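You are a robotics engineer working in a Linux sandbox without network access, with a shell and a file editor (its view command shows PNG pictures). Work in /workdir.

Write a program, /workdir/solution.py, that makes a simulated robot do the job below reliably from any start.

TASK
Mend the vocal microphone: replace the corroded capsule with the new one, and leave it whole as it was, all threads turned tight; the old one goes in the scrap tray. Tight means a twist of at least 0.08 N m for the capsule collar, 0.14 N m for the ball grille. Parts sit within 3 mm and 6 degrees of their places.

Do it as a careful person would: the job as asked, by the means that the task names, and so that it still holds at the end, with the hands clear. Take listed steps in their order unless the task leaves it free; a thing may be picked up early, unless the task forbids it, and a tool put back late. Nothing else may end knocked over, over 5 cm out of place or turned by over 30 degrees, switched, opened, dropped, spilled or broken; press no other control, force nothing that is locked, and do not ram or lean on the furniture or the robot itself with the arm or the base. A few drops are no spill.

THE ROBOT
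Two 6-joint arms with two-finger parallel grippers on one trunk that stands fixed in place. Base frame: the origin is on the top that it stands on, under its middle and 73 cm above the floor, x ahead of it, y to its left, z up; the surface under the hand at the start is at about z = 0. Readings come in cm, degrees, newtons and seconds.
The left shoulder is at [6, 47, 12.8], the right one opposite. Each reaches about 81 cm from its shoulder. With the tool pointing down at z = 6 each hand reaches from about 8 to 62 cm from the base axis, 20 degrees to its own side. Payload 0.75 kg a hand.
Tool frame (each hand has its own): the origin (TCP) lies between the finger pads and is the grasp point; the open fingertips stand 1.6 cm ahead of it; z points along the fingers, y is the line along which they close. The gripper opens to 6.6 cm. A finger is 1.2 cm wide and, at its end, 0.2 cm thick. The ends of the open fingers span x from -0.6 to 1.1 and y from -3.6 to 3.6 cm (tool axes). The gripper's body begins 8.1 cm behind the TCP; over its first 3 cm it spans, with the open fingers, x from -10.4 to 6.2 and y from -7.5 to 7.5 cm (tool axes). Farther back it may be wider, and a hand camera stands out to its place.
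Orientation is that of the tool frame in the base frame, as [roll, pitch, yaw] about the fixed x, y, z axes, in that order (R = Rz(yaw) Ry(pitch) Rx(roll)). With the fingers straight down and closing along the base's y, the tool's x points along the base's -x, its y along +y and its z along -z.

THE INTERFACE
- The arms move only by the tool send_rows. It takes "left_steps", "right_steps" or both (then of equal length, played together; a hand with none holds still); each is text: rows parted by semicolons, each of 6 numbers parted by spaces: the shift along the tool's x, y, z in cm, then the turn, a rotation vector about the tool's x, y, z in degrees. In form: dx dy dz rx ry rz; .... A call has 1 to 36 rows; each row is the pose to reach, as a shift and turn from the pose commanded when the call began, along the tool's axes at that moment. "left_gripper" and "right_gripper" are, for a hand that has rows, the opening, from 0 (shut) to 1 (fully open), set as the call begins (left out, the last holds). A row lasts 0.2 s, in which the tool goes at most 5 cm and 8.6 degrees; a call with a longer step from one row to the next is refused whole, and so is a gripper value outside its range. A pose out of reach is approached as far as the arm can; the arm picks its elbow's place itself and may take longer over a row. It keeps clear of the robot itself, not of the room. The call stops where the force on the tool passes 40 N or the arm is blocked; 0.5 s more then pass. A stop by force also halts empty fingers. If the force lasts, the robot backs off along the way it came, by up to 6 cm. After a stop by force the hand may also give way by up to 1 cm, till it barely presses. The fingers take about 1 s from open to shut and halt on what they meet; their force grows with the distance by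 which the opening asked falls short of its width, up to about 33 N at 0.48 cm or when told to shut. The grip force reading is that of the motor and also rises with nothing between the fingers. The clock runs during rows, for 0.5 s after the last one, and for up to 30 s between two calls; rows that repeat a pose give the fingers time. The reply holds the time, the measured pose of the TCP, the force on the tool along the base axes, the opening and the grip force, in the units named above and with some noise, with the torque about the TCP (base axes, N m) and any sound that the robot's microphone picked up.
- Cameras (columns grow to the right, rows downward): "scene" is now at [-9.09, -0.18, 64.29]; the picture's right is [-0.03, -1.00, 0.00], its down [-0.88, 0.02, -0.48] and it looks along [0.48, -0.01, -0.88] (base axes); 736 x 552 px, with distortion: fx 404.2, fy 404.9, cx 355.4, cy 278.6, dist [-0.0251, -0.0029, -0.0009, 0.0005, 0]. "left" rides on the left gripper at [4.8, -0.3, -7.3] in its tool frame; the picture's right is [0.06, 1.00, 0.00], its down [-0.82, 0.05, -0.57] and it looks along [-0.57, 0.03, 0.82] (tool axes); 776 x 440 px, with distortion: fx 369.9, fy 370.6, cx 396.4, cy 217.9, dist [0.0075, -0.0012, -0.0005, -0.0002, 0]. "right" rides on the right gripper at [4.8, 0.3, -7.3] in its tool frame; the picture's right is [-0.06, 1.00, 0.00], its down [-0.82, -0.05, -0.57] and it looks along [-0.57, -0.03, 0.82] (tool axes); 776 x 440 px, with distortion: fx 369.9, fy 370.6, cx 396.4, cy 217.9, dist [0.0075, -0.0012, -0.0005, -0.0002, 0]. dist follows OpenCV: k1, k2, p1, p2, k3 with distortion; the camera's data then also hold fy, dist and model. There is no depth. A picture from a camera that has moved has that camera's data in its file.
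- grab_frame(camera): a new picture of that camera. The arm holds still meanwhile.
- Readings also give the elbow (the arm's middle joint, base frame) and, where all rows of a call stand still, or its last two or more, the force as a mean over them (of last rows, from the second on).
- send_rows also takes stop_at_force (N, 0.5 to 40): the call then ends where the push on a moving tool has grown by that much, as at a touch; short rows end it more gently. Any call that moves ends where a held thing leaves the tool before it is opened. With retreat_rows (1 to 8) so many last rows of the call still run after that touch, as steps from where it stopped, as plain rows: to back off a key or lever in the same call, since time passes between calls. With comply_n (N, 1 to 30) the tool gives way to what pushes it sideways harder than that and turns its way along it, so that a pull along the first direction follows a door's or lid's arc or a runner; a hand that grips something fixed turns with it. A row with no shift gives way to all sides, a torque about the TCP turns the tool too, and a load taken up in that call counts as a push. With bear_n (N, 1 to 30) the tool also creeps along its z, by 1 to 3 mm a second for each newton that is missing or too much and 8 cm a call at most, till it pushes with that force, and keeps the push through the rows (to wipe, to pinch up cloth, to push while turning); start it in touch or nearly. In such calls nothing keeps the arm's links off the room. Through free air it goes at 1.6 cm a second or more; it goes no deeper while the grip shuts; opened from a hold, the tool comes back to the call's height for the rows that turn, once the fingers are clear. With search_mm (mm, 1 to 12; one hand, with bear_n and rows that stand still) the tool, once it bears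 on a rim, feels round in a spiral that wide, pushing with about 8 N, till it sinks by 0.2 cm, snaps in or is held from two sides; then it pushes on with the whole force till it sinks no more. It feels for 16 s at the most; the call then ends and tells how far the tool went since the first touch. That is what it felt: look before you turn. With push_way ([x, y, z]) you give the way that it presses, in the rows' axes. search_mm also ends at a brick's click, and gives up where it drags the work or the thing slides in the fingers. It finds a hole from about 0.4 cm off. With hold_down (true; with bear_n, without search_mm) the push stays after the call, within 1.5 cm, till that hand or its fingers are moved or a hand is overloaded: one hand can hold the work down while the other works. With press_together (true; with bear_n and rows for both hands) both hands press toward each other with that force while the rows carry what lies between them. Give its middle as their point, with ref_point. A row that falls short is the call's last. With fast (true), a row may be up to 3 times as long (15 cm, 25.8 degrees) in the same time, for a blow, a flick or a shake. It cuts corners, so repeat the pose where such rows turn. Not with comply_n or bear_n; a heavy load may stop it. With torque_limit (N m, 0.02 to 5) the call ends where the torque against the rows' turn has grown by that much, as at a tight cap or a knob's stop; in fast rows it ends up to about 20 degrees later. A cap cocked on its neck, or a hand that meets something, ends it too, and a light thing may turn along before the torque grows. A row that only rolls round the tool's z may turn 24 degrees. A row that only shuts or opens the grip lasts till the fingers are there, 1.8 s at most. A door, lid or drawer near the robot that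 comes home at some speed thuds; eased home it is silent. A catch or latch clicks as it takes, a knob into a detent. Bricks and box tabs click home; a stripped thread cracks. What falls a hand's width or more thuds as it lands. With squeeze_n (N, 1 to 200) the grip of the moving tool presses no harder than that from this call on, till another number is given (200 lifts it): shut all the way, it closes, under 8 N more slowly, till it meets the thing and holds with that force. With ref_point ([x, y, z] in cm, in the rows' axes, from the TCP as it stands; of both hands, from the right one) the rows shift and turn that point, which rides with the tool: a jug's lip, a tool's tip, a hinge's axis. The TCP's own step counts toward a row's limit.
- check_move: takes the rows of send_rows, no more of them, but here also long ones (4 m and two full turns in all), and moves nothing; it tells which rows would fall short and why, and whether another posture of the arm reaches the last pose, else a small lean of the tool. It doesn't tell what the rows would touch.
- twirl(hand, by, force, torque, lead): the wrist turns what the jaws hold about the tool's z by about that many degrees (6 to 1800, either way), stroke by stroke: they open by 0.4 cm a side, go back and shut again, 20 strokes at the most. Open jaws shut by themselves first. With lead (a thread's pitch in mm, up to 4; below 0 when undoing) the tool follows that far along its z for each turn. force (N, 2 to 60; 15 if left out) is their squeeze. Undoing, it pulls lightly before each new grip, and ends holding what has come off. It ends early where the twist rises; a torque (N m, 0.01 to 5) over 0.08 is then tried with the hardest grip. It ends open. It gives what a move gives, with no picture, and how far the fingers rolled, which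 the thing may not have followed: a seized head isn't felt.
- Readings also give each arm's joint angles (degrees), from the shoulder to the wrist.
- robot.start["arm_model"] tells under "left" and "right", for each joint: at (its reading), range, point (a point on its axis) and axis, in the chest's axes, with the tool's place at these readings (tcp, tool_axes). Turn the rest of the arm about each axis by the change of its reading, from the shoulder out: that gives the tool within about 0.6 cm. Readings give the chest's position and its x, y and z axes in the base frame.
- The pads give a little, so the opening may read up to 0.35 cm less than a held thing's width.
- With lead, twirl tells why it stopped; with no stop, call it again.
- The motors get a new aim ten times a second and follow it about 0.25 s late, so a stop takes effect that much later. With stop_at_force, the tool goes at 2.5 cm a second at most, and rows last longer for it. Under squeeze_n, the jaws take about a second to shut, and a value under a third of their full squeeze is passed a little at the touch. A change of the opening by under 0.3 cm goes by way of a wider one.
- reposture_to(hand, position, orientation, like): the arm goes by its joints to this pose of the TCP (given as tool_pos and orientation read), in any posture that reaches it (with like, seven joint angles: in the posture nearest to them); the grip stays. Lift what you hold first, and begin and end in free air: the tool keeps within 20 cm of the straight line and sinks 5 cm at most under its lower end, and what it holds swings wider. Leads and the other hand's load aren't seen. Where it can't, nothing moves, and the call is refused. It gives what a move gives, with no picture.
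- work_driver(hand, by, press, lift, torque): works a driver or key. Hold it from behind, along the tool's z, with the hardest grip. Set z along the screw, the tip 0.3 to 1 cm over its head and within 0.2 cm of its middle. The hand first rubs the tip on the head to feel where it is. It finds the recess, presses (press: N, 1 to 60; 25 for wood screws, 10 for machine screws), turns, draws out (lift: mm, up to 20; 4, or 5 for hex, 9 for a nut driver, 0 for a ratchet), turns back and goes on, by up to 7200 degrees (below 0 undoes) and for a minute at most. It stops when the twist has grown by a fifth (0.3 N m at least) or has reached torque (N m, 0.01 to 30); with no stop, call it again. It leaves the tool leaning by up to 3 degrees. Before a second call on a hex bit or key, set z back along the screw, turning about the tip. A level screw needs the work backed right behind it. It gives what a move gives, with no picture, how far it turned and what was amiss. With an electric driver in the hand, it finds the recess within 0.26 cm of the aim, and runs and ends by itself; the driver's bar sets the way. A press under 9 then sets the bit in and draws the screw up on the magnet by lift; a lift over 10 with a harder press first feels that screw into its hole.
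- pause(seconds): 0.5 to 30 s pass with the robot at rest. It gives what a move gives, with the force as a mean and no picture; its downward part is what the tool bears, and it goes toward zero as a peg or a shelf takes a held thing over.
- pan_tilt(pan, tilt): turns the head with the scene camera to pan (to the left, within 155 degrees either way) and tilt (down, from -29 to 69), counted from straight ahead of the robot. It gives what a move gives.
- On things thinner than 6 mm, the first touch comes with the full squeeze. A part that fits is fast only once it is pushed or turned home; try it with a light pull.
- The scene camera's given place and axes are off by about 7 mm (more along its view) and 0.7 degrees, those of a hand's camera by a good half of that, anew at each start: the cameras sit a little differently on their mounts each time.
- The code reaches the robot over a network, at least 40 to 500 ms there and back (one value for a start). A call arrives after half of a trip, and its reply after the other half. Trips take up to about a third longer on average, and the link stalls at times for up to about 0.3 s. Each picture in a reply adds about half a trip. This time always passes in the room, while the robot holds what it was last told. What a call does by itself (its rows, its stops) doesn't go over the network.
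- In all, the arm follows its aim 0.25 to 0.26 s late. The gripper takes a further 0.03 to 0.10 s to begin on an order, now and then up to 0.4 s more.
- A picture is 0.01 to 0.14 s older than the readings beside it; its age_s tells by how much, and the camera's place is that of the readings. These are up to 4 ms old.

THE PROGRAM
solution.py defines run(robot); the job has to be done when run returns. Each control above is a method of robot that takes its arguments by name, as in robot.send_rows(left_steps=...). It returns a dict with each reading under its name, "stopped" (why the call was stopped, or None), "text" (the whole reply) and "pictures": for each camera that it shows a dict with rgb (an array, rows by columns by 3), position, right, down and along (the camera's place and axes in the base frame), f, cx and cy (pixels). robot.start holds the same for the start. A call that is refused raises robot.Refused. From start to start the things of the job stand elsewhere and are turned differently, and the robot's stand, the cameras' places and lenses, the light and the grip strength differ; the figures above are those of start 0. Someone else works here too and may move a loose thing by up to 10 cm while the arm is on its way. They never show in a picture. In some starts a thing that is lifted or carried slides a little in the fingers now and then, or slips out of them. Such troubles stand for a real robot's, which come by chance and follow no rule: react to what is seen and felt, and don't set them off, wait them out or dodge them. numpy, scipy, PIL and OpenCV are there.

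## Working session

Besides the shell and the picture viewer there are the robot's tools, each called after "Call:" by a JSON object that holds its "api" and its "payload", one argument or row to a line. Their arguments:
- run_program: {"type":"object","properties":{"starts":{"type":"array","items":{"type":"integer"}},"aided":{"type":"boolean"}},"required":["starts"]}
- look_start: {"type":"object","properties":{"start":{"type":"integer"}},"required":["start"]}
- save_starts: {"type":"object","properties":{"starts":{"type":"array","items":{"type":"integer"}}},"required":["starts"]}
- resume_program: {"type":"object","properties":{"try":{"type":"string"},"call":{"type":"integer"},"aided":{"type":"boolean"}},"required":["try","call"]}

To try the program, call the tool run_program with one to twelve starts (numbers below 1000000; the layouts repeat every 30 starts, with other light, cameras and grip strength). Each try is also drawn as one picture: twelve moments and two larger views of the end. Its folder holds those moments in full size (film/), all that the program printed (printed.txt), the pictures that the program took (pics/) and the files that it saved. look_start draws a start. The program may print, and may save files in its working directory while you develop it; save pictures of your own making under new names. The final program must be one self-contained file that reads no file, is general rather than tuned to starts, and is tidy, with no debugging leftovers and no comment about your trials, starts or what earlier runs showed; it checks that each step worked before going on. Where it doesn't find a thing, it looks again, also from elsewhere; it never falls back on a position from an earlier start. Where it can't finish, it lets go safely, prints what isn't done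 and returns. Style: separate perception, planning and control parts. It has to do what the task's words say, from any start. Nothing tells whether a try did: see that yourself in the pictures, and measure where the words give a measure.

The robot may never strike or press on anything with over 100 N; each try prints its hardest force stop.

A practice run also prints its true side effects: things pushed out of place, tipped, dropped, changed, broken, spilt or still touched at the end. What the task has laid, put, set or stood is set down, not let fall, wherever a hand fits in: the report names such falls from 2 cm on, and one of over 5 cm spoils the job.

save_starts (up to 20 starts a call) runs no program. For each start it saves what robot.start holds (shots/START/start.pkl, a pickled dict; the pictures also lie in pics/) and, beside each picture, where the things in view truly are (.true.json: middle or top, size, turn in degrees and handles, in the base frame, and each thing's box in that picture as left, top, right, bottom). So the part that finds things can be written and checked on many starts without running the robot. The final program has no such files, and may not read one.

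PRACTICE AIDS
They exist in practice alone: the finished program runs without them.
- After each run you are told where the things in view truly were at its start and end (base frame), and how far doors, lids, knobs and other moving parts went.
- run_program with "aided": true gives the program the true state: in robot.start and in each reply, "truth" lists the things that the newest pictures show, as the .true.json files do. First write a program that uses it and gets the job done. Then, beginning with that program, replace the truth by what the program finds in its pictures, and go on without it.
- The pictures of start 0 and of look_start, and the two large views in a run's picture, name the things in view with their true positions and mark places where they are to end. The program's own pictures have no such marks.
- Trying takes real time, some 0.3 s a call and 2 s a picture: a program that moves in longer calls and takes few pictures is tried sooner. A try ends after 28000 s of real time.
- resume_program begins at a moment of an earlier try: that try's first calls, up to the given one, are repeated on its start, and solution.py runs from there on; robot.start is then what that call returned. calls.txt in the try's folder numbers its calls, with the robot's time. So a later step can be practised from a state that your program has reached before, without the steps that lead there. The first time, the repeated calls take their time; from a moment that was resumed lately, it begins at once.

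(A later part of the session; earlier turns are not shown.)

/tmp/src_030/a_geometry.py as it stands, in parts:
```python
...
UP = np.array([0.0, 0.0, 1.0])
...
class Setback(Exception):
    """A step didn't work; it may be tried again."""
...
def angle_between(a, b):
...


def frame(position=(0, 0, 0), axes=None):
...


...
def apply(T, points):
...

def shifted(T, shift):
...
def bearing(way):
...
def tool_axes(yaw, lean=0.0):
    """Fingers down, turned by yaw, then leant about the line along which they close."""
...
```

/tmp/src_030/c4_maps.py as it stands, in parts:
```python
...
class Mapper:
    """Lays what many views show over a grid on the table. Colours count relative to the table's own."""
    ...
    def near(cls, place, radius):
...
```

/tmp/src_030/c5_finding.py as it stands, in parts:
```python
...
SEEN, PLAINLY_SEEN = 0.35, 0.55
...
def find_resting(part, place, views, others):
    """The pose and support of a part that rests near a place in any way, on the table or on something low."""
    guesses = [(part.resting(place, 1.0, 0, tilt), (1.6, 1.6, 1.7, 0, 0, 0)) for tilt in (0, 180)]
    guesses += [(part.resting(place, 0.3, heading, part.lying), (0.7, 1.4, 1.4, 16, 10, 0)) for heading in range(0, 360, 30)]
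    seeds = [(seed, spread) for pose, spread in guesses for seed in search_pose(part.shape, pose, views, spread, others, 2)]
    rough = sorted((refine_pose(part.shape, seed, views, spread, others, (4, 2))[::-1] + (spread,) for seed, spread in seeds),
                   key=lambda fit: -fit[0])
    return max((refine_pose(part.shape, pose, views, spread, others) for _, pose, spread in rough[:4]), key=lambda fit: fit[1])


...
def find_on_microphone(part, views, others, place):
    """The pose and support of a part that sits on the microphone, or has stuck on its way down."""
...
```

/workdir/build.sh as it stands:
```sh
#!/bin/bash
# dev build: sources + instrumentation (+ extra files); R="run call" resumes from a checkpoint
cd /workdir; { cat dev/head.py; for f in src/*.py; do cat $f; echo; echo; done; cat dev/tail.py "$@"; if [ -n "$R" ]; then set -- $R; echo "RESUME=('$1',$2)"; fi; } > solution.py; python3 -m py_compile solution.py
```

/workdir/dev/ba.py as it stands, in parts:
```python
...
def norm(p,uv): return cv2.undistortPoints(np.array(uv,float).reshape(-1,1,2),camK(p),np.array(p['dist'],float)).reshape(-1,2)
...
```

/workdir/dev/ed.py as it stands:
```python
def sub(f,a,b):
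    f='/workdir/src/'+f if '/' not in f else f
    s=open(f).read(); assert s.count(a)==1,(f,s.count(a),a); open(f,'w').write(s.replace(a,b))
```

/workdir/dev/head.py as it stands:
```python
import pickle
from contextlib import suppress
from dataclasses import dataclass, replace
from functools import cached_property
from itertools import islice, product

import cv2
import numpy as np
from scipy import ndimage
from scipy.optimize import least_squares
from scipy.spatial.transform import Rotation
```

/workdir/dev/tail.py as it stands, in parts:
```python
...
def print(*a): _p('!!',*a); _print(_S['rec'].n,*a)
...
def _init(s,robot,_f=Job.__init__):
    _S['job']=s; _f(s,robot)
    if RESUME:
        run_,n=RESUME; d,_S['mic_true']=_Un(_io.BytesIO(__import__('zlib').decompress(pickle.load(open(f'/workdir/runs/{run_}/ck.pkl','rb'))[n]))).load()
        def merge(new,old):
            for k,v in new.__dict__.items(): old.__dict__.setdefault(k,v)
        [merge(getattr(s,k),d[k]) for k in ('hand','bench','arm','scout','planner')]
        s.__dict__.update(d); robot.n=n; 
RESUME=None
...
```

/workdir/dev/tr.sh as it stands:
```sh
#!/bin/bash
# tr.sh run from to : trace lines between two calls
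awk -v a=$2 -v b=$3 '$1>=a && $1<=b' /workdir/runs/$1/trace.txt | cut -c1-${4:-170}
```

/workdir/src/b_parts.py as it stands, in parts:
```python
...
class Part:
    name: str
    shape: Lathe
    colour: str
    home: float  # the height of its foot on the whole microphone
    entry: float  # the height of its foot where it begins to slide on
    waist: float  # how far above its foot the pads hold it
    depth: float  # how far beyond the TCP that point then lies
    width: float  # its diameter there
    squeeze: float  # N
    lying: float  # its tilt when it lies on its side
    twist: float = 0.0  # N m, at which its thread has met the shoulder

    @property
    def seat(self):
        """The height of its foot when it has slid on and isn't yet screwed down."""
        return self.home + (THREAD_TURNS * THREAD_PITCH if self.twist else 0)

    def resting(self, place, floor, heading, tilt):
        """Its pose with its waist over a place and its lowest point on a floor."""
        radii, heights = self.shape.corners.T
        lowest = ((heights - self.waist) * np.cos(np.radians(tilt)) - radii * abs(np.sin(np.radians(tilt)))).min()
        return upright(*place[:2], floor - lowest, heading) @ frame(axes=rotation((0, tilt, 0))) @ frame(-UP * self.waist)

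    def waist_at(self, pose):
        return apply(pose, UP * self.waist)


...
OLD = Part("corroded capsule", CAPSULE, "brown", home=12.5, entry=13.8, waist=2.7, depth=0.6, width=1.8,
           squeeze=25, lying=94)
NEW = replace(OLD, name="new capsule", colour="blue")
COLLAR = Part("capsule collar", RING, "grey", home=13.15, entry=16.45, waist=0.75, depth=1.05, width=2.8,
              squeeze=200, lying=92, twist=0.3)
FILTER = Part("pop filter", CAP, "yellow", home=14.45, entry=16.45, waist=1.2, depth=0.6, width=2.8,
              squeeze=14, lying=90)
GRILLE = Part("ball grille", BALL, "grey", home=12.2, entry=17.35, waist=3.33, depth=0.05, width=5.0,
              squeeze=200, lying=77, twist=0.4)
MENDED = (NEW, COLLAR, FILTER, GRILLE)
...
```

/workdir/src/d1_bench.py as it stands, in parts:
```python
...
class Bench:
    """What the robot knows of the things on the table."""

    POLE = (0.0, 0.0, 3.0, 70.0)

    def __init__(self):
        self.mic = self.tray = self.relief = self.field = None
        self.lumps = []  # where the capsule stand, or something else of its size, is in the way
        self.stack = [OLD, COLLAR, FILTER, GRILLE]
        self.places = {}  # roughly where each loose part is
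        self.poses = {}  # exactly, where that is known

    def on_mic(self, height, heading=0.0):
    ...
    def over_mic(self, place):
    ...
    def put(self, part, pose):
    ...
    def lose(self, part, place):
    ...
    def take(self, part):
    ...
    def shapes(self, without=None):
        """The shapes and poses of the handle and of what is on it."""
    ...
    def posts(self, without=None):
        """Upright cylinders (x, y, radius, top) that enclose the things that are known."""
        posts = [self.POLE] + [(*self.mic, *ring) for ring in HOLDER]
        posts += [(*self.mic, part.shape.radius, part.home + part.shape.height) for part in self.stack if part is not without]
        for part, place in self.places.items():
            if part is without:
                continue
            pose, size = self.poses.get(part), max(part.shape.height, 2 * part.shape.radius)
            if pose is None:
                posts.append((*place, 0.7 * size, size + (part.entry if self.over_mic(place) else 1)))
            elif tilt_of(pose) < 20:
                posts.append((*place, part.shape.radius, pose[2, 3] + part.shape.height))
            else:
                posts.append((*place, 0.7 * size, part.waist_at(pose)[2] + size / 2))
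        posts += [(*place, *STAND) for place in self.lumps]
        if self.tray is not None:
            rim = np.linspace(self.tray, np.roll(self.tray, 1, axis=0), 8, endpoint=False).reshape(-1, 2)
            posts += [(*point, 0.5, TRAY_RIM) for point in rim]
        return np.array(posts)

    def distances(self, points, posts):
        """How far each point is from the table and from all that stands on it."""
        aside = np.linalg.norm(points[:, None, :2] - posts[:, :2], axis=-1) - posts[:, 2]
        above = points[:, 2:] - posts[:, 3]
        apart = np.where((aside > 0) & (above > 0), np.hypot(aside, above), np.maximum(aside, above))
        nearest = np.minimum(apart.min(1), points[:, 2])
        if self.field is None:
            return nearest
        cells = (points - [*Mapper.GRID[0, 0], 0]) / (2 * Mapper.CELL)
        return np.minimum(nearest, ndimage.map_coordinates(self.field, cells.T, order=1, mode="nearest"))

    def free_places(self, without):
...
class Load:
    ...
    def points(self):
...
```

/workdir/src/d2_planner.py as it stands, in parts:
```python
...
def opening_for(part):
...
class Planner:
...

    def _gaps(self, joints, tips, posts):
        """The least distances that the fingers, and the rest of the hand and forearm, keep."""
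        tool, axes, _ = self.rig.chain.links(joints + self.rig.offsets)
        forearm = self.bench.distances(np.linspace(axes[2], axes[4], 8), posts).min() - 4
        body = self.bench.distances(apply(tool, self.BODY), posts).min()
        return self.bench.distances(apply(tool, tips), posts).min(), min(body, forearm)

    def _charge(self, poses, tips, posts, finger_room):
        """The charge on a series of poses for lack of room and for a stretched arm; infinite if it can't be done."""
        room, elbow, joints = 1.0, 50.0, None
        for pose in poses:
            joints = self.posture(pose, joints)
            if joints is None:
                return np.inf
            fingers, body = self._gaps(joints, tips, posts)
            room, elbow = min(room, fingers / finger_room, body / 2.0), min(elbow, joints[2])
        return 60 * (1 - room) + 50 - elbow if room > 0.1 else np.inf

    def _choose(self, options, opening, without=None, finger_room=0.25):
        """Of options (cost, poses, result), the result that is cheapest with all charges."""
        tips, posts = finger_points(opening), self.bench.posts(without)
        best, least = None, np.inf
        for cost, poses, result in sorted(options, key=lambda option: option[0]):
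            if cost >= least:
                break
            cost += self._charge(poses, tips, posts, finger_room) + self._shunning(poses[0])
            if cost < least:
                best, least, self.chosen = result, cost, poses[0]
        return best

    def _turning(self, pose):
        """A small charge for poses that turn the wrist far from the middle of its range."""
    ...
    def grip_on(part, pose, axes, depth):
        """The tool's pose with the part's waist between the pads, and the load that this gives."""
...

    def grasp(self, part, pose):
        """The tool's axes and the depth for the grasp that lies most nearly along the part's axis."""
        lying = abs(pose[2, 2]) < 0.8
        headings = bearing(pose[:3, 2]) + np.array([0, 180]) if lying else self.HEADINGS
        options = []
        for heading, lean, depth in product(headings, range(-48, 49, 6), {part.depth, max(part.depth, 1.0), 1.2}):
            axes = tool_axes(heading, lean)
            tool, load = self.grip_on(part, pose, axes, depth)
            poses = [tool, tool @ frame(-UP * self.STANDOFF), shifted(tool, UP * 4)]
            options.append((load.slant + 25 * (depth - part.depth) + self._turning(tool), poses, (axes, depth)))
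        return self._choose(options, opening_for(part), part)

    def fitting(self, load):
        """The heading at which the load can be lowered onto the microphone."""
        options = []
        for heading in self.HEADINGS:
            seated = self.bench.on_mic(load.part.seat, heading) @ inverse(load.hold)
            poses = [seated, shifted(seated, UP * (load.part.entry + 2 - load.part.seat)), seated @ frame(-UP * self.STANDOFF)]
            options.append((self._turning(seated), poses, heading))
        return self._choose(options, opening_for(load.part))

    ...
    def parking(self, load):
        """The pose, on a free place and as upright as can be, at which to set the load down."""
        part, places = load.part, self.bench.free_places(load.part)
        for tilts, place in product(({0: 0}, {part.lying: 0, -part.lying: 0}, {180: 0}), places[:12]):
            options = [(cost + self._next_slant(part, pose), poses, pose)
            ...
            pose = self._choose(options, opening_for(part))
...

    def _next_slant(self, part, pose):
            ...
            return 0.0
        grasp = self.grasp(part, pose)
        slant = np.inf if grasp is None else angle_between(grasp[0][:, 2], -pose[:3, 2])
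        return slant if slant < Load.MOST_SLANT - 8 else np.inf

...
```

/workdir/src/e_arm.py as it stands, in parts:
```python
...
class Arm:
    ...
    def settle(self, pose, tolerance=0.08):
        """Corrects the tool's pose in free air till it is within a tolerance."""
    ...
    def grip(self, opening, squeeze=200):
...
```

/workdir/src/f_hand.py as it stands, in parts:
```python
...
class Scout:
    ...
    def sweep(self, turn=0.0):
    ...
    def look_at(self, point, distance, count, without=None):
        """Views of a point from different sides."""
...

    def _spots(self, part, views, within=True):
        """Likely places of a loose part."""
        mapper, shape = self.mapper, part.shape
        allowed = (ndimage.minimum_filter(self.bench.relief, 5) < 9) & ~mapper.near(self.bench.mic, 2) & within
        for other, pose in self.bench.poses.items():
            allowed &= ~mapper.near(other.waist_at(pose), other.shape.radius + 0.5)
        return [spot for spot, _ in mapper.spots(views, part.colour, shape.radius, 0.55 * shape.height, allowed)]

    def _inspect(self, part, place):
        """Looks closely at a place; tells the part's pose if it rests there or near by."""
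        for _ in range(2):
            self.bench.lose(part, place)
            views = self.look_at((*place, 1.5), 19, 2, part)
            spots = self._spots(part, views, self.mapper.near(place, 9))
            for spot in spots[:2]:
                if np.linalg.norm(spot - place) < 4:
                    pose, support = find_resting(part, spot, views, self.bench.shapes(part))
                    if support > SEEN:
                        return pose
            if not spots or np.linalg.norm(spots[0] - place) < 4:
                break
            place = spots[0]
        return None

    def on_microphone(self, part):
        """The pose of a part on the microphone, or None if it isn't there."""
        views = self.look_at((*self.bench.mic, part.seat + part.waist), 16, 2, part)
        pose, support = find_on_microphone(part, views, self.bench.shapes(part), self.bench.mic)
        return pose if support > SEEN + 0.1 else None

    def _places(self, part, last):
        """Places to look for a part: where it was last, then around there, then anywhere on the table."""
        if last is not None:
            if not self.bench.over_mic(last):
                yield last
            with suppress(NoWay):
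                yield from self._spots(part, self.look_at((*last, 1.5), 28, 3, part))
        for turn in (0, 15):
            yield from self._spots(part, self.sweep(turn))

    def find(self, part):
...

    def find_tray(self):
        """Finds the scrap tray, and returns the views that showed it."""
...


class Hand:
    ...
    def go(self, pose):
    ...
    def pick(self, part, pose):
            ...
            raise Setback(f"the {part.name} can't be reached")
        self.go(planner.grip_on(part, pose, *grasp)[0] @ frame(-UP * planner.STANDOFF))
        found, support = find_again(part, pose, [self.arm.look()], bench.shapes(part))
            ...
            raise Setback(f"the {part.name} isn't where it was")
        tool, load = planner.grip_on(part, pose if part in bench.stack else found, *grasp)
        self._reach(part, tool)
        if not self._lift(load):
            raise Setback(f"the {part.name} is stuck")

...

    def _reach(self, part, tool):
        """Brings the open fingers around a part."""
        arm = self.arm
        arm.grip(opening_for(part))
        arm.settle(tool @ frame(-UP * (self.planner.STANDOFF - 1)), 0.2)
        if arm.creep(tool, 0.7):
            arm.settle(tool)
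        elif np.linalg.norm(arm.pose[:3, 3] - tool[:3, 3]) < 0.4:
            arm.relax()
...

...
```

View /workdir/dev/v.png

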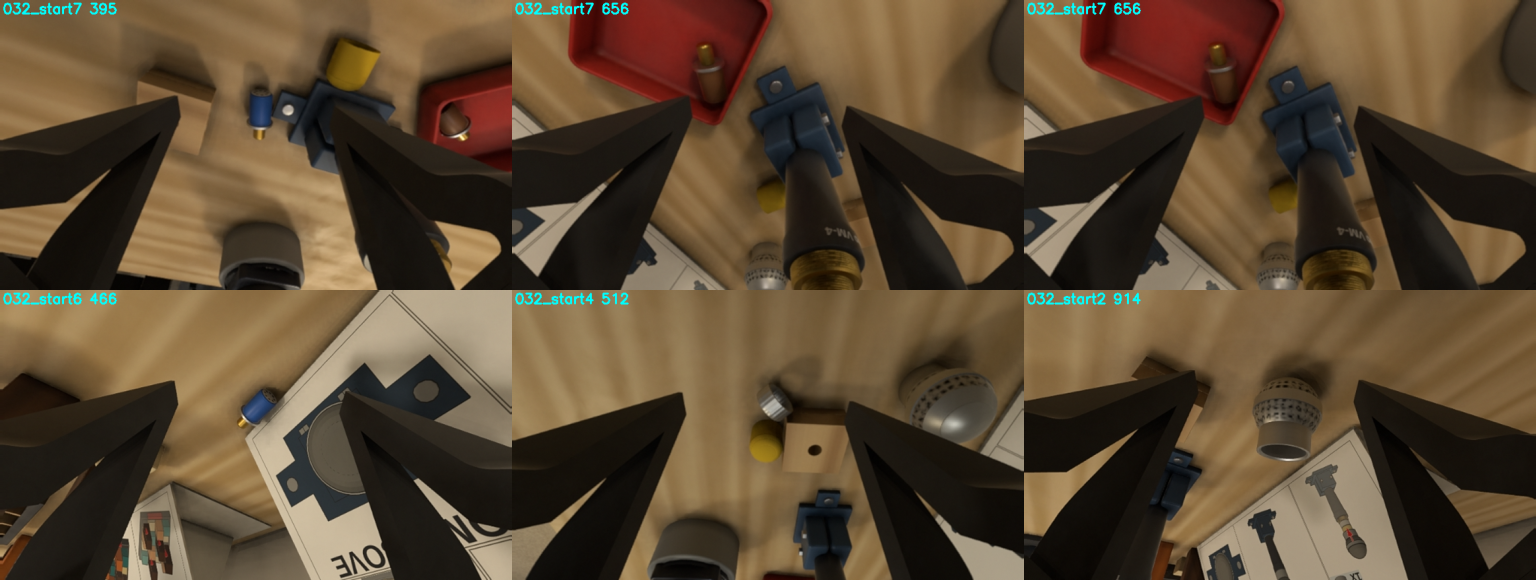

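```bash
cd /workdir && python3 - <<'E'
exec(open('dev/ed.py').read())
# resting tilts
sub('b_parts.py',"    lying: float  # its tilt when it lies on its side\n","    lying: tuple  # the tilts at which it can lie; the first is the steadiest\n")
sub('b_parts.py',"lying=94","lying=(94,)"); sub('b_parts.py',"lying=92","lying=(92,)"); sub('b_parts.py',"lying=90","lying=(90,)"); sub('b_parts.py',"lying=77","lying=(77, 118, 155)")
sub('c5_finding.py','''    guesses += [(part.resting(place, 0.3, heading, part.lying), (0.7, 1.4, 1.4, 16, 10, 0)) for heading in range(0, 360, 30)]
''','''    guesses += [(part.resting(place, 0.3, heading, tilt), (0.9, 1.4, 1.4, 16, 14, 0))
                for heading, tilt in product(range(0, 360, 30), part.lying)]
''')
sub('d2_planner.py',"{part.lying: 0, -part.lying: 0}","{part.lying[0]: 0, -part.lying[0]: 0}")
# own base
sub('d1_bench.py',"    POLE = (0.0, 0.0, 3.0, 70.0)\n","    # The robot's own camera pole and the foot of its arm: x, y, radius, top.\n    POLE, FOOT = (0.0, 0.0, 3.0, 70.0), (6.0, 47.0, 9.0, 26.0)\n")
sub('d1_bench.py',"posts = [self.POLE] +","posts = [self.POLE, self.FOOT] +")
sub('d1_bench.py','''    def distances(self, points, posts):
        """How far each point is from the table and from all that stands on it."""
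''','''    def distances(self, points, posts, leeway=0.0):
        """How far each point is from the table and from all that stands on it, taken as smaller by leeway."""
''')
sub('d1_bench.py','''        nearest = np.minimum(apart.min(1), points[:, 2])
        if self.field is None:
            return nearest
        cells = (points - [*Mapper.GRID[0, 0], 0]) / (2 * Mapper.CELL)
        return np.minimum(nearest, ndimage.map_coordinates(self.field, cells.T, order=1, mode="nearest"))
''','''        nearest = apart.min(1)
        if self.field is not None:
            cells = (points - [*Mapper.GRID[0, 0], 0]) / (2 * Mapper.CELL)
            nearest = np.minimum(nearest, ndimage.map_coordinates(self.field, cells.T, order=1, mode="nearest"))
        return np.minimum(nearest + leeway * (points[:, 2] < 6), points[:, 2])
''')
sub('d1_bench.py','''"""How far each point is from the table and from all that stands on it, taken as smaller by leeway."""''','''"""How far each point is from the table and from all that stands on it; low things count as smaller by leeway."""''')
sub('d2_planner.py','''    def _gaps(self, joints, tips, posts):''','''    def _gaps(self, joints, tips, posts, leeway=0.0):''')
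sub('d2_planner.py',"return self.bench.distances(apply(tool, tips), posts).min(), min(body, forearm)","return self.bench.distances(apply(tool, tips), posts, leeway).min(), min(body, forearm)")
sub('d2_planner.py',"def _charge(self, poses, tips, posts, finger_room):","def _charge(self, poses, tips, posts, finger_room, leeway):")
sub('d2_planner.py',"fingers, body = self._gaps(joints, tips, posts)","fingers, body = self._gaps(joints, tips, posts, leeway)")
sub('d2_planner.py',"def _choose(self, options, opening, without=None, finger_room=0.25):","def _choose(self, options, opening, without=None, finger_room=0.25, leeway=0.0):")
sub('d2_planner.py',"self._charge(poses, tips, posts, finger_room)","self._charge(poses, tips, posts, finger_room, leeway)")
s=open('src/d2_planner.py').read()
a=s.index("    def grasp(self"); b=s.index("    def fitting(")
s=s[:a]+'''    def _grasps(self, part, pose):
        """Options for the tool's axes and the depth of a grasp; the more nearly along the part's axis, the cheaper."""
        for heading in (*self.HEADINGS, bearing(pose[:3, 2]), bearing(-pose[:3, 2])):
            askew = abs(90 - angle_between(tool_axes(heading)[:, 1], pose[:3, 2]))
            if askew > 14:
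                continue
            for lean, depth in product(range(-48, 49, 6), {part.depth, max(part.depth, 1.0), 1.2}):
                axes = tool_axes(heading, lean)
                tool, load = self.grip_on(part, pose, axes, depth)
                poses = [tool, tool @ frame(-UP * self.STANDOFF), shifted(tool, UP * 4)]
                yield load.slant + 2 * askew + 25 * (depth - part.depth) + self._turning(tool), poses, (axes, depth)

    def grasp(self, part, pose):
        """The tool's axes, the depth and the opening for taking a part. In a cramped place the fingers open less,
        and at last feel their way in between it and its neighbours."""
        options = list(self._grasps(part, pose))
        for opening, leeway in ((opening_for(part), 0), *product([part.width + 1.0], (0, 1, 2.5))):
            grasp = self._choose(options, opening, part, leeway=leeway)
            if grasp is not None:
                return *grasp, opening
        return None

'''+s[b:]
open('src/d2_planner.py','w').write(s)
sub('d2_planner.py',"        grasp = self.grasp(part, pose)\n","        grasp = self._choose(self._grasps(part, pose), opening_for(part))\n")
sub('f_hand.py','''        self.go(planner.grip_on(part, pose, *grasp)[0] @ frame(-UP * planner.STANDOFF))''','''        axes, depth, opening = grasp
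        self.go(planner.grip_on(part, pose, axes, depth)[0] @ frame(-UP * planner.STANDOFF))''')
sub('f_hand.py','''found, *grasp)
        self._reach(part, tool)''','''found, axes, depth)
        self._reach(part, tool, opening)''')
sub('f_hand.py','''    def _reach(self, part, tool):''','''    def _reach(self, part, tool, opening):''')
sub('f_hand.py','''        arm.grip(opening_for(part))
        arm.settle(tool @''','''        arm.grip(opening)
        arm.settle(tool @''')
sub('f_hand.py',"tool[:3, 3]) < 0.4:","tool[:3, 3]) < 0.6:")
sub('f_hand.py','''        self._reach(part, tool)
        return heading''','''        self._reach(part, tool, opening_for(part))
        return heading''')
# search: keep on unless plainly seen
s=open('src/f_hand.py').read()
a=s.index("    def _spots(self"); b=s.index("    def find_tray(")
s=s[:a]+'''    def _spots(self, part, views, within=True):
        """Likely places of a loose part."""
        bench, mapper, shape = self.bench, self.mapper, part.shape
        allowed = (ndimage.minimum_filter(bench.relief, 5) < 9) & mapper.near(bench.FOOT, 72) & within
        for place, radius in ((bench.mic, 2), (bench.FOOT, 15), (bench.POLE, 5)):
            allowed &= ~mapper.near(place, radius)
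        for other, pose in bench.poses.items():
            allowed &= ~mapper.near(other.waist_at(pose), other.shape.radius + 0.5)
        return [spot for spot, _ in mapper.spots(views, part.colour, shape.radius, 0.55 * shape.height, allowed)]

    def _inspect(self, part, place):
        """Looks closely at a place; yields poses of the part, with their support, there or near by."""
        for _ in range(2):
            self.bench.lose(part, place)
            views = self.look_at((*place, 1.5), 19, 2, part)
            spots = self._spots(part, views, self.mapper.near(place, 9))
            for spot in spots[:2]:
                if np.linalg.norm(spot - place) < 4:
                    yield find_resting(part, spot, views, self.bench.shapes(part))
            if not spots or np.linalg.norm(spots[0] - place) < 4:
                break
            place = spots[0]

    def on_microphone(self, part):
        """The pose of a part on the microphone, or None if it isn't there."""
        views = self.look_at((*self.bench.mic, part.seat + part.waist), 16, 2, part)
        pose, support = find_on_microphone(part, views, self.bench.shapes(part), self.bench.mic)
        return pose if support > SEEN + 0.1 else None

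    def _places(self, part, last):
        """Places to look for a part: where it was last, then around there, then anywhere on the table."""
        if last is not None:
            if not self.bench.over_mic(last):
                yield last
            with suppress(NoWay):
                yield from self._spots(part, self.look_at((*last, 1.5), 28, 3, part))
        for turn in (0, 15):
            yield from self._spots(part, self.sweep(turn))

    def _search(self, part, last):
        """The pose of a loose part: the first at which it is plainly seen, else the likeliest, else None."""
        best, most = None, SEEN
        for place in self._places(part, last):
            with suppress(NoWay):
                for pose, support in self._inspect(part, place):
                    if support > most:
                        best, most = pose, support
                    if most > PLAINLY_SEEN - 0.05:
                        return best
        return best

    def find(self, part):
        bench, last = self.bench, self.bench.places.get(part)
        pose = self.on_microphone(part) if last is not None and bench.over_mic(last) else None
        if pose is None:
            pose = self._search(part, last)
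        if pose is None:
            bench.take(part)
            raise Setback(f"the {part.name} wasn't found")
        bench.put(part, pose)

'''+s[b:]
open('src/f_hand.py','w').write(s)
E
grep -h find_resting runs/03*/trace.txt runs/029*/trace.txt | grep -E "err\[" | python3 -c "
import sys,re,numpy as np,collections
D=collections.defaultdict(list)
for l in sys.stdin:
    p=l.split()[2]; s=float(re.search(r'sup (\S+)',l)[1]); e=np.array(re.search(r'err\[(.*?)\]',l)[1].split(),float); t=re.search(r'tilt (\d+)/(\d+)',l)
    ok=np.linalg.norm(e)<1.8 and abs(int(t[1])-int(t[2]))<20
    D[p,bool(ok)].append(s)
for k in sorted(D): print(k,len(D[k]),np.percentile(D[k],[0,10,50,90,100]))
"
```

```text
('collar', False) 21 [0.35 0.36 0.4  0.43 0.44]
('collar', True) 28 [0.55  0.56  0.57  0.583 0.76 ]
('filter', True) 5 [0.54  0.576 0.64  0.746 0.79 ]
('grille', False) 23 [0.14  0.162 0.22  0.288 0.37 ]
('new', True) 59 [0.48  0.56  0.59  0.742 0.8  ]
```

```bash
cd /workdir && python3 - <<'E'
exec(open('dev/ed.py').read())
sub('f_hand.py','''        if pose is None:
            pose = self._search(part, last)
''','''        if pose is None:
            bench.take(part)
            pose = self._search(part, last)
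''')
sub('/workdir/dev/tail.py',"        run_,n=RESUME; d,","""        def far(c):
            l=[l for l in pickle.load(open(f'/workdir/runs/{c[0]}/log.pkl','rb'))['log'] if l[0]<=c[1]][-1]; return np.abs(np.array(l[5])-robot.start['left_joint angles']).sum()
        run_,n=min(RESUME,key=far); _print('resumed',run_,n,far((run_,n))); d,""")
s=open('build.sh').read().replace('''set -- $R; echo "RESUME=('$1',$2)";''','''echo "RESUME=[(a.split(':')[0],int(a.split(':')[1])) for a in '$R'.split()]";''').replace('R="run call"','R="run:call run:call"')
open('build.sh','w').write(s)
import pickle
for r,c in (('032_start2',852),('032_start4',507),('032_start6',468),('032_start7',647)):
    k=sorted(pickle.load(open(f'runs/{r}/ck.pkl','rb'))); print(r,[x for x in k if abs(x-c)<15])
E
dev/tr.sh 032_start4 495 512 120; dev/tr.sh 032_start6 455 472 120
```

```text
032_start2 [852, 856]
032_start4 [503, 507, 510, 514, 517, 521]
032_start6 [468, 471, 475, 478, 482]
032_start7 [641, 647, 656, 659]
 502    creep 15.59->19.59 True err [0.06 0.08 0.32] F [-3.   1.5 -1.5] n 7
 503 secure new
 507  find_on_microphone new [14.84  5.01 12.47]z[-0. -0.  1.] sup 0.75 err[ 0.01  0.   -0.05] tilt 0/0 0.3s
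 507 take collar
 507  pick collar [ 8.82 21.99  1.44]z[-0.69 -0.72 -0.01]
 507 !! Setback: the capsule collar can't be reached
 507 recover
 510 find collar
 510  _inspect collar [ 8.3  21.45]
 464  _inspect new [40.5 -7. ]
 468   find_resting new [ 42.07 -10.27   0.85]z[-0.16  0.99 -0.06] sup 0.60 err[-0.21  0.12 -0.27] tilt 93/95 2.8s
 468 take new
 468  pick new [ 42.07 -10.27   0.85]z[-0.16  0.99 -0.06]
 468 !! Setback: the new capsule can't be reached
 468 recover
 471 find new
 471  _inspect new [41.64 -7.61]
```

```bash
cd /workdir && R="032_start2:852 032_start4:507 032_start6:468 032_start7:647" ./build.sh && tail -1 solution.py
```

```text
RESUME=[(a.split(':')[0],int(a.split(':')[1])) for a in '032_start2:852 032_start4:507 032_start6:468 032_start7:647'.split()]
```

Call:
{"api": "resume_program", "payload": {
  "try": "032_start2",
  "call": 852,
  "aided": true
}}

```text
start 2: the program crashed; ended at 1344 s after 0 calls; force stops 0; side effects: none; picture: runs/033_start2/film.png
truly, at the start (base frame, cm): new capsule middle [27.3, 12.2, 2.0], turned 9.0 degrees; ball grille middle [19.8, 0.0, 15.1], turned -90.0 degrees; scrap tray top [17.7, -14.0, 0.4], turned -90.0 degrees; extra long block middle [40.8, -35.5, 5.3], turned -91.0 degrees; diffuser leaflet middle [56.7, -52.0, 13.3], turned -90.0 degrees; microphone leaflet middle [41.1, -2.4, 13.3], turned -91.0 degrees; capsule stand middle [16.8, 13.0, 1.3], turned -90.0 degrees; short block middle [32.8, -35.5, 1.5], turned -91.0 degrees; diffuser frame middle [27.3, -52.0, 1.6], turned -90.0 degrees; long block middle [24.8, -35.5, 4.0], turned -83.0 degrees; extra long block middle [32.8, -27.5, 5.3], turned -85.0 degrees; short block middle [40.8, -27.5, 1.5], turned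 -94.0 degrees; long block middle [24.8, -27.5, 4.0], turned -94.0 degrees; medium block middle [24.8, -68.5, 2.8], turned -99.0 degrees; short block middle [16.8, -35.5, 1.5], turned -83.0 degrees; scrap tray middle [17.7, -14.0, 1.4], turned -90.0 degrees
truly, at the end (base frame, cm): pop filter middle [19.7, 0.0, 15.9], turned 147.0 degrees; new capsule middle [19.8, 0.0, 14.5], turned 159.0 degrees; capsule collar middle [19.8, 0.0, 13.8], turned 60.0 degrees; ball grille middle [21.1, 20.4, 2.7], turned -170.0 degrees; corroded capsule middle [17.0, -11.6, 1.4], turned 18.0 degrees; scrap tray top [17.8, -14.1, 0.4], turned -90.0 degrees; capsule stand middle [16.8, 13.0, 1.3], turned -90.0 degrees; extra long block middle [40.8, -35.5, 5.3], turned -91.0 degrees; diffuser leaflet middle [56.7, -52.0, 13.3], turned -90.0 degrees; microphone leaflet middle [41.1, -2.4, 13.3], turned -91.0 degrees; short block middle [32.8, -35.5, 1.5], turned -91.0 degrees; diffuser frame middle [27.3, -52.0, 1.6], turned -90.0 degrees; long block middle [24.8, -35.5, 4.0], turned -83.0 degrees; extra long block middle [32.8, -27.5, 5.3], turned -85.0 degrees; short block middle [40.8, -27.5, 1.5], turned -94.0 degrees; long block middle [24.8, -27.5, 4.0], turned -94.0 degrees
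0 Traceback (most recent call last):
  File "solution.py", line 1949, in run
    try: _run(_S['rec'])
         ~~~~^^^^^^^^^^^
  File "solution.py", line 1823, in run
    job = Job(robot)
  File "solution.py", line 1936, in _init
    _S['job']=s; _f(s,robot)
                 ~~^^^^^^^^^
  File "solution.py", line 1659, in __init__
    self.arm, self.bench = Arm(robot, Rig(robot.start)), Bench()
                                      ~~~^^^^^^^^^^^^^
  File "solution.py", line 284, in __init__
    self.given_mount = inverse(read_pose(start)) @ self.camera_frame(start["pictures"]["left"])
                                                                     ~~~~~~~~~~~~~~~~~^^^^^^^^
KeyError: 'left'

Traceback (most recent call last):
  File "solution.py", line 1951, in run
    J=_S['job']; print('END real %.0fs cpu %.0fs'%(_time.time()-t,_time.process_time()),[_fmt(p) for p in J.bench.stack],J.scrapped)
                                                                                                          ^^^^^^^
AttributeError: 'Job' object has no attribute 'bench'
```

Call:
{"api": "resume_program", "payload": {
  "try": "032_start4",
  "call": 507,
  "aided": true
}}

```text
start 4: the program ran to its end; ended at 1757 s after 451 calls; force stops 0; side effects: none; picture: runs/034_start4/film.png
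truly, at the start (base frame, cm): new capsule middle [3.8, 15.9, 2.0], turned -147.0 degrees; ball grille middle [14.8, 5.0, 15.1], turned -90.0 degrees; scrap tray top [12.2, -13.0, 0.4], turned -98.0 degrees; diffuser leaflet middle [51.7, -47.0, 13.3], turned -90.0 degrees; microphone leaflet middle [37.4, 8.4, 13.3], turned -89.0 degrees; extra long block middle [35.8, -30.5, 5.3], turned -91.0 degrees; capsule stand middle [11.8, 18.0, 1.3], turned -90.0 degrees; diffuser frame middle [22.3, -47.0, 1.6], turned -90.0 degrees; short block middle [27.8, -30.5, 1.5], turned -91.0 degrees; long block middle [19.8, -30.5, 4.0], turned -83.0 degrees; extra long block middle [27.8, -22.5, 5.3], turned -85.0 degrees; medium block middle [19.8, -63.5, 2.8], turned -99.0 degrees; short block middle [35.8, -22.5, 1.5], turned -94.0 degrees; long block middle [19.8, -22.5, 4.0], turned -94.0 degrees; short block middle [11.8, -30.5, 1.5], turned -83.0 degrees
truly, at the end (base frame, cm): ball grille middle [14.8, 5.0, 15.1], turned -67.0 degrees; corroded capsule middle [11.9, -10.3, 1.4], turned 168.0 degrees; scrap tray top [12.2, -13.0, 0.4], turned -98.0 degrees; diffuser leaflet middle [51.7, -47.0, 13.3], turned -90.0 degrees; capsule stand middle [12.7, 17.1, 1.3], turned -88.0 degrees; microphone leaflet middle [37.4, 8.4, 13.3], turned -89.0 degrees; extra long block middle [35.8, -30.5, 5.3], turned -91.0 degrees; diffuser frame middle [22.3, -47.0, 1.6], turned -90.0 degrees; short block middle [27.8, -30.5, 1.5], turned -91.0 degrees; long block middle [19.8, -30.5, 4.0], turned -83.0 degrees; extra long block middle [27.8, -22.5, 5.3], turned -85.0 degrees; medium block middle [19.8, -63.5, 2.8], turned -99.0 degrees; short block middle [35.8, -22.5, 1.5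], turned -94.0 degrees; long block middle [19.8, -22.5, 4.0], turned -94.0 degrees; scrap tray middle [12.2, -13.0, 1.4], turned -98.0 degrees; short block middle [11.8, -30.5, 1.5], turned -83.0 degrees
resumed 032_start4 507 0.0
517 Setback: the fingers met something beside the capsule collar
540 Setback: the fingers met something beside the capsule collar
565 Setback: the fingers met something beside the capsule collar
760 Setback: the pop filter isn't where it was
958 The microphone is mended and the corroded capsule is in the scrap tray.
958 END real 523s cpu 53s ['new', 'collar', 'filter', 'grille'] True
```

Call:
{"api": "resume_program", "payload": {
  "try": "032_start6",
  "call": 468,
  "aided": true
}}

```text
start 6: the program ran to its end; ended at 1331 s after 207 calls; force stops 0; side effects: none; picture: runs/035_start6/film.png
truly, at the start (base frame, cm): new capsule middle [19.1, 19.0, 2.0], turned 78.0 degrees; ball grille middle [14.8, 5.0, 15.1], turned -90.0 degrees; scrap tray top [10.4, -12.3, 0.4], turned -72.0 degrees; diffuser leaflet middle [51.7, -47.0, 13.3], turned -90.0 degrees; extra long block middle [35.8, -30.5, 5.3], turned -91.0 degrees; diffuser frame middle [22.3, -47.0, 1.6], turned -90.0 degrees; short block middle [27.8, -30.5, 1.5], turned -91.0 degrees; microphone leaflet middle [46.7, 9.6, 13.3], turned -76.0 degrees; long block middle [19.8, -30.5, 4.0], turned -83.0 degrees; extra long block middle [27.8, -22.5, 5.3], turned -85.0 degrees; medium block middle [19.8, -63.5, 2.8], turned -99.0 degrees; short block middle [35.8, -22.5, 1.5], turned -94.0 degrees; long block middle [19.8, -22.5, 4.0], turned -94.0 degrees; capsule stand middle [11.8, 18.0, 1.3], turned -90.0 degrees; short block middle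 [11.8, -30.5, 1.5], turned -83.0 degrees
truly, at the end (base frame, cm): pop filter middle [15.3, 13.5, 1.4], turned -76.0 degrees; new capsule middle [40.1, -9.6, 1.0], turned 4.0 degrees; capsule collar middle [1.2, 18.8, 0.7], turned -32.0 degrees; ball grille middle [26.9, 10.0, 2.9], turned 14.0 degrees; corroded capsule middle [12.8, -9.1, 1.4], turned 11.0 degrees; scrap tray top [10.5, -12.3, 0.4], turned -72.0 degrees; capsule stand middle [11.8, 18.0, 1.3], turned -90.0 degrees; diffuser leaflet middle [51.7, -47.0, 13.3], turned -90.0 degrees; extra long block middle [35.8, -30.5, 5.3], turned -91.0 degrees; diffuser frame middle [22.3, -47.0, 1.6], turned -90.0 degrees; short block middle [27.8, -30.5, 1.5], turned -91.0 degrees; microphone leaflet middle [46.7, 9.6, 13.3], turned -76.0 degrees; long block middle [19.8, -30.5, 4.0], turned -83.0 degrees; extra long block middle [27.8, -22.5, 5.3], turned -85.0 degrees; medium block middle [19.8, -63.5, 2.8], turned -99.0 degrees; short block middle [35.8, -22.5, 1.5], turned -94.0 degrees
resumed 032_start6 468 0.0
468 Setback: the new capsule can't be reached
475 Setback: the new capsule can't be reached
482 Setback: the new capsule can't be reached
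489 Setback: the new capsule can't be reached
496 Setback: the new capsule can't be reached
503 Setback: the new capsule can't be reached
510 Setback: the new capsule can't be reached
517 Setback: the new capsule can't be reached
524 Setback: the new capsule can't be reached
531 Setback: the new capsule can't be reached
538 Setback: the new capsule can't be reached
545 Setback: the new capsule can't be reached
552 Setback: the new capsule can't be reached
559 Setback: the new capsule can't be reached
566 Setback: the new capsule can't be reached
573 Setback: the new capsule can't be reached
580 Setback: the new capsule can't be reached
587 Setback: the new capsule can't be reached
594 Setback: the new capsule can't be reached
601 Setback: the new capsule can't be reached
608 Setback: the new capsule can't be reached
615 Setback: the new capsule can't be reached
622 Setback: the new capsule can't be reached
629 Setback: the new capsule can't be reached
636 Setback: the new capsule can't be reached
643 Setback: the new capsule can't be reached
650 Setback: the new capsule can't be reached
657 Setback: the new capsule can't be reached
664 Setback: the new capsule can't be reached
671 Setback: the new capsule can't be reached
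675 Not done: the new capsule isn't fitted; the capsule collar isn't fitted; the pop filter isn't fitted; the ball grille isn't fitted
675 END real 867s cpu 508s [] True
```

Call:
{"api": "resume_program", "payload": {
  "try": "032_start7",
  "call": 647,
  "aided": true
}}

```text
start 7: the program crashed; ended at 919 s after 0 calls; force stops 0; side effects: none; picture: runs/036_start7/film.png
truly, at the start (base frame, cm): new capsule middle [12.6, 16.5, 2.0], turned 77.0 degrees; ball grille middle [19.8, 0.0, 15.1], turned -90.0 degrees; scrap tray top [24.0, -10.9, 0.4], turned -54.0 degrees; extra long block middle [40.8, -35.5, 5.3], turned -91.0 degrees; diffuser leaflet middle [56.7, -52.0, 13.3], turned -90.0 degrees; short block middle [32.8, -35.5, 1.5], turned -91.0 degrees; diffuser frame middle [27.3, -52.0, 1.6], turned -90.0 degrees; long block middle [24.8, -35.5, 4.0], turned -83.0 degrees; extra long block middle [32.8, -27.5, 5.3], turned -85.0 degrees; microphone leaflet middle [49.1, 1.5, 13.3], turned -92.0 degrees; capsule stand middle [16.8, 13.0, 1.3], turned -90.0 degrees; short block middle [40.8, -27.5, 1.5], turned -94.0 degrees; long block middle [24.8, -27.5, 4.0], turned -94.0 degrees; short block middle [16.8, -35.5, 1.5], turned -83.0 degrees; medium block middle [16.8, -27.5, 2.8], turned -88.0 degrees; scrap tray middle [24.0, -10.9, 1.4], turned -54.0 degrees
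truly, at the end (base frame, cm): pop filter middle [24.4, 5.1, 1.4], turned 94.0 degrees; new capsule middle [19.8, 0.0, 14.5], turned 158.0 degrees; capsule collar middle [35.4, -6.5, 0.7], turned -114.0 degrees; ball grille middle [30.5, 15.2, 2.9], turned 18.0 degrees; corroded capsule middle [23.4, -7.9, 1.4], turned 159.0 degrees; scrap tray top [24.0, -11.0, 0.4], turned -54.0 degrees; scrap tray middle [24.0, -11.0, 1.4], turned -54.0 degrees; capsule stand middle [16.7, 13.2, 1.3], turned -89.0 degrees; microphone leaflet middle [49.1, 1.5, 13.3], turned -92.0 degrees; extra long block middle [40.8, -35.5, 5.3], turned -91.0 degrees; diffuser leaflet middle [56.7, -52.0, 13.3], turned -90.0 degrees; short block middle [32.8, -35.5, 1.5], turned -91.0 degrees; diffuser frame middle [27.3, -52.0, 1.6], turned -90.0 degrees; long block middle [24.8, -35.5, 4.0], turned -83.0 degrees; extra long block middle [32.8, -27.5, 5.3], turned -85.0 degrees; long block middle [24.8, -27.5, 4.0], turned -94.0 degrees
0 Traceback (most recent call last):
  File "solution.py", line 1949, in run
    try: _run(_S['rec'])
         ~~~~^^^^^^^^^^^
  File "solution.py", line 1823, in run
    job = Job(robot)
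  File "solution.py", line 1936, in _init
    _S['job']=s; _f(s,robot)
                 ~~^^^^^^^^^
  File "solution.py", line 1659, in __init__
    self.arm, self.bench = Arm(robot, Rig(robot.start)), Bench()
                                      ~~~^^^^^^^^^^^^^
  File "solution.py", line 284, in __init__
    self.given_mount = inverse(read_pose(start)) @ self.camera_frame(start["pictures"]["left"])
                                                                     ~~~~~~~~~~~~~~~~~^^^^^^^^
KeyError: 'left'

Traceback (most recent call last):
  File "solution.py", line 1951, in run
    J=_S['job']; print('END real %.0fs cpu %.0fs'%(_time.time()-t,_time.process_time()),[_fmt(p) for p in J.bench.stack],J.scrapped)
                                                                                                          ^^^^^^^
AttributeError: 'Job' object has no attribute 'bench'
```

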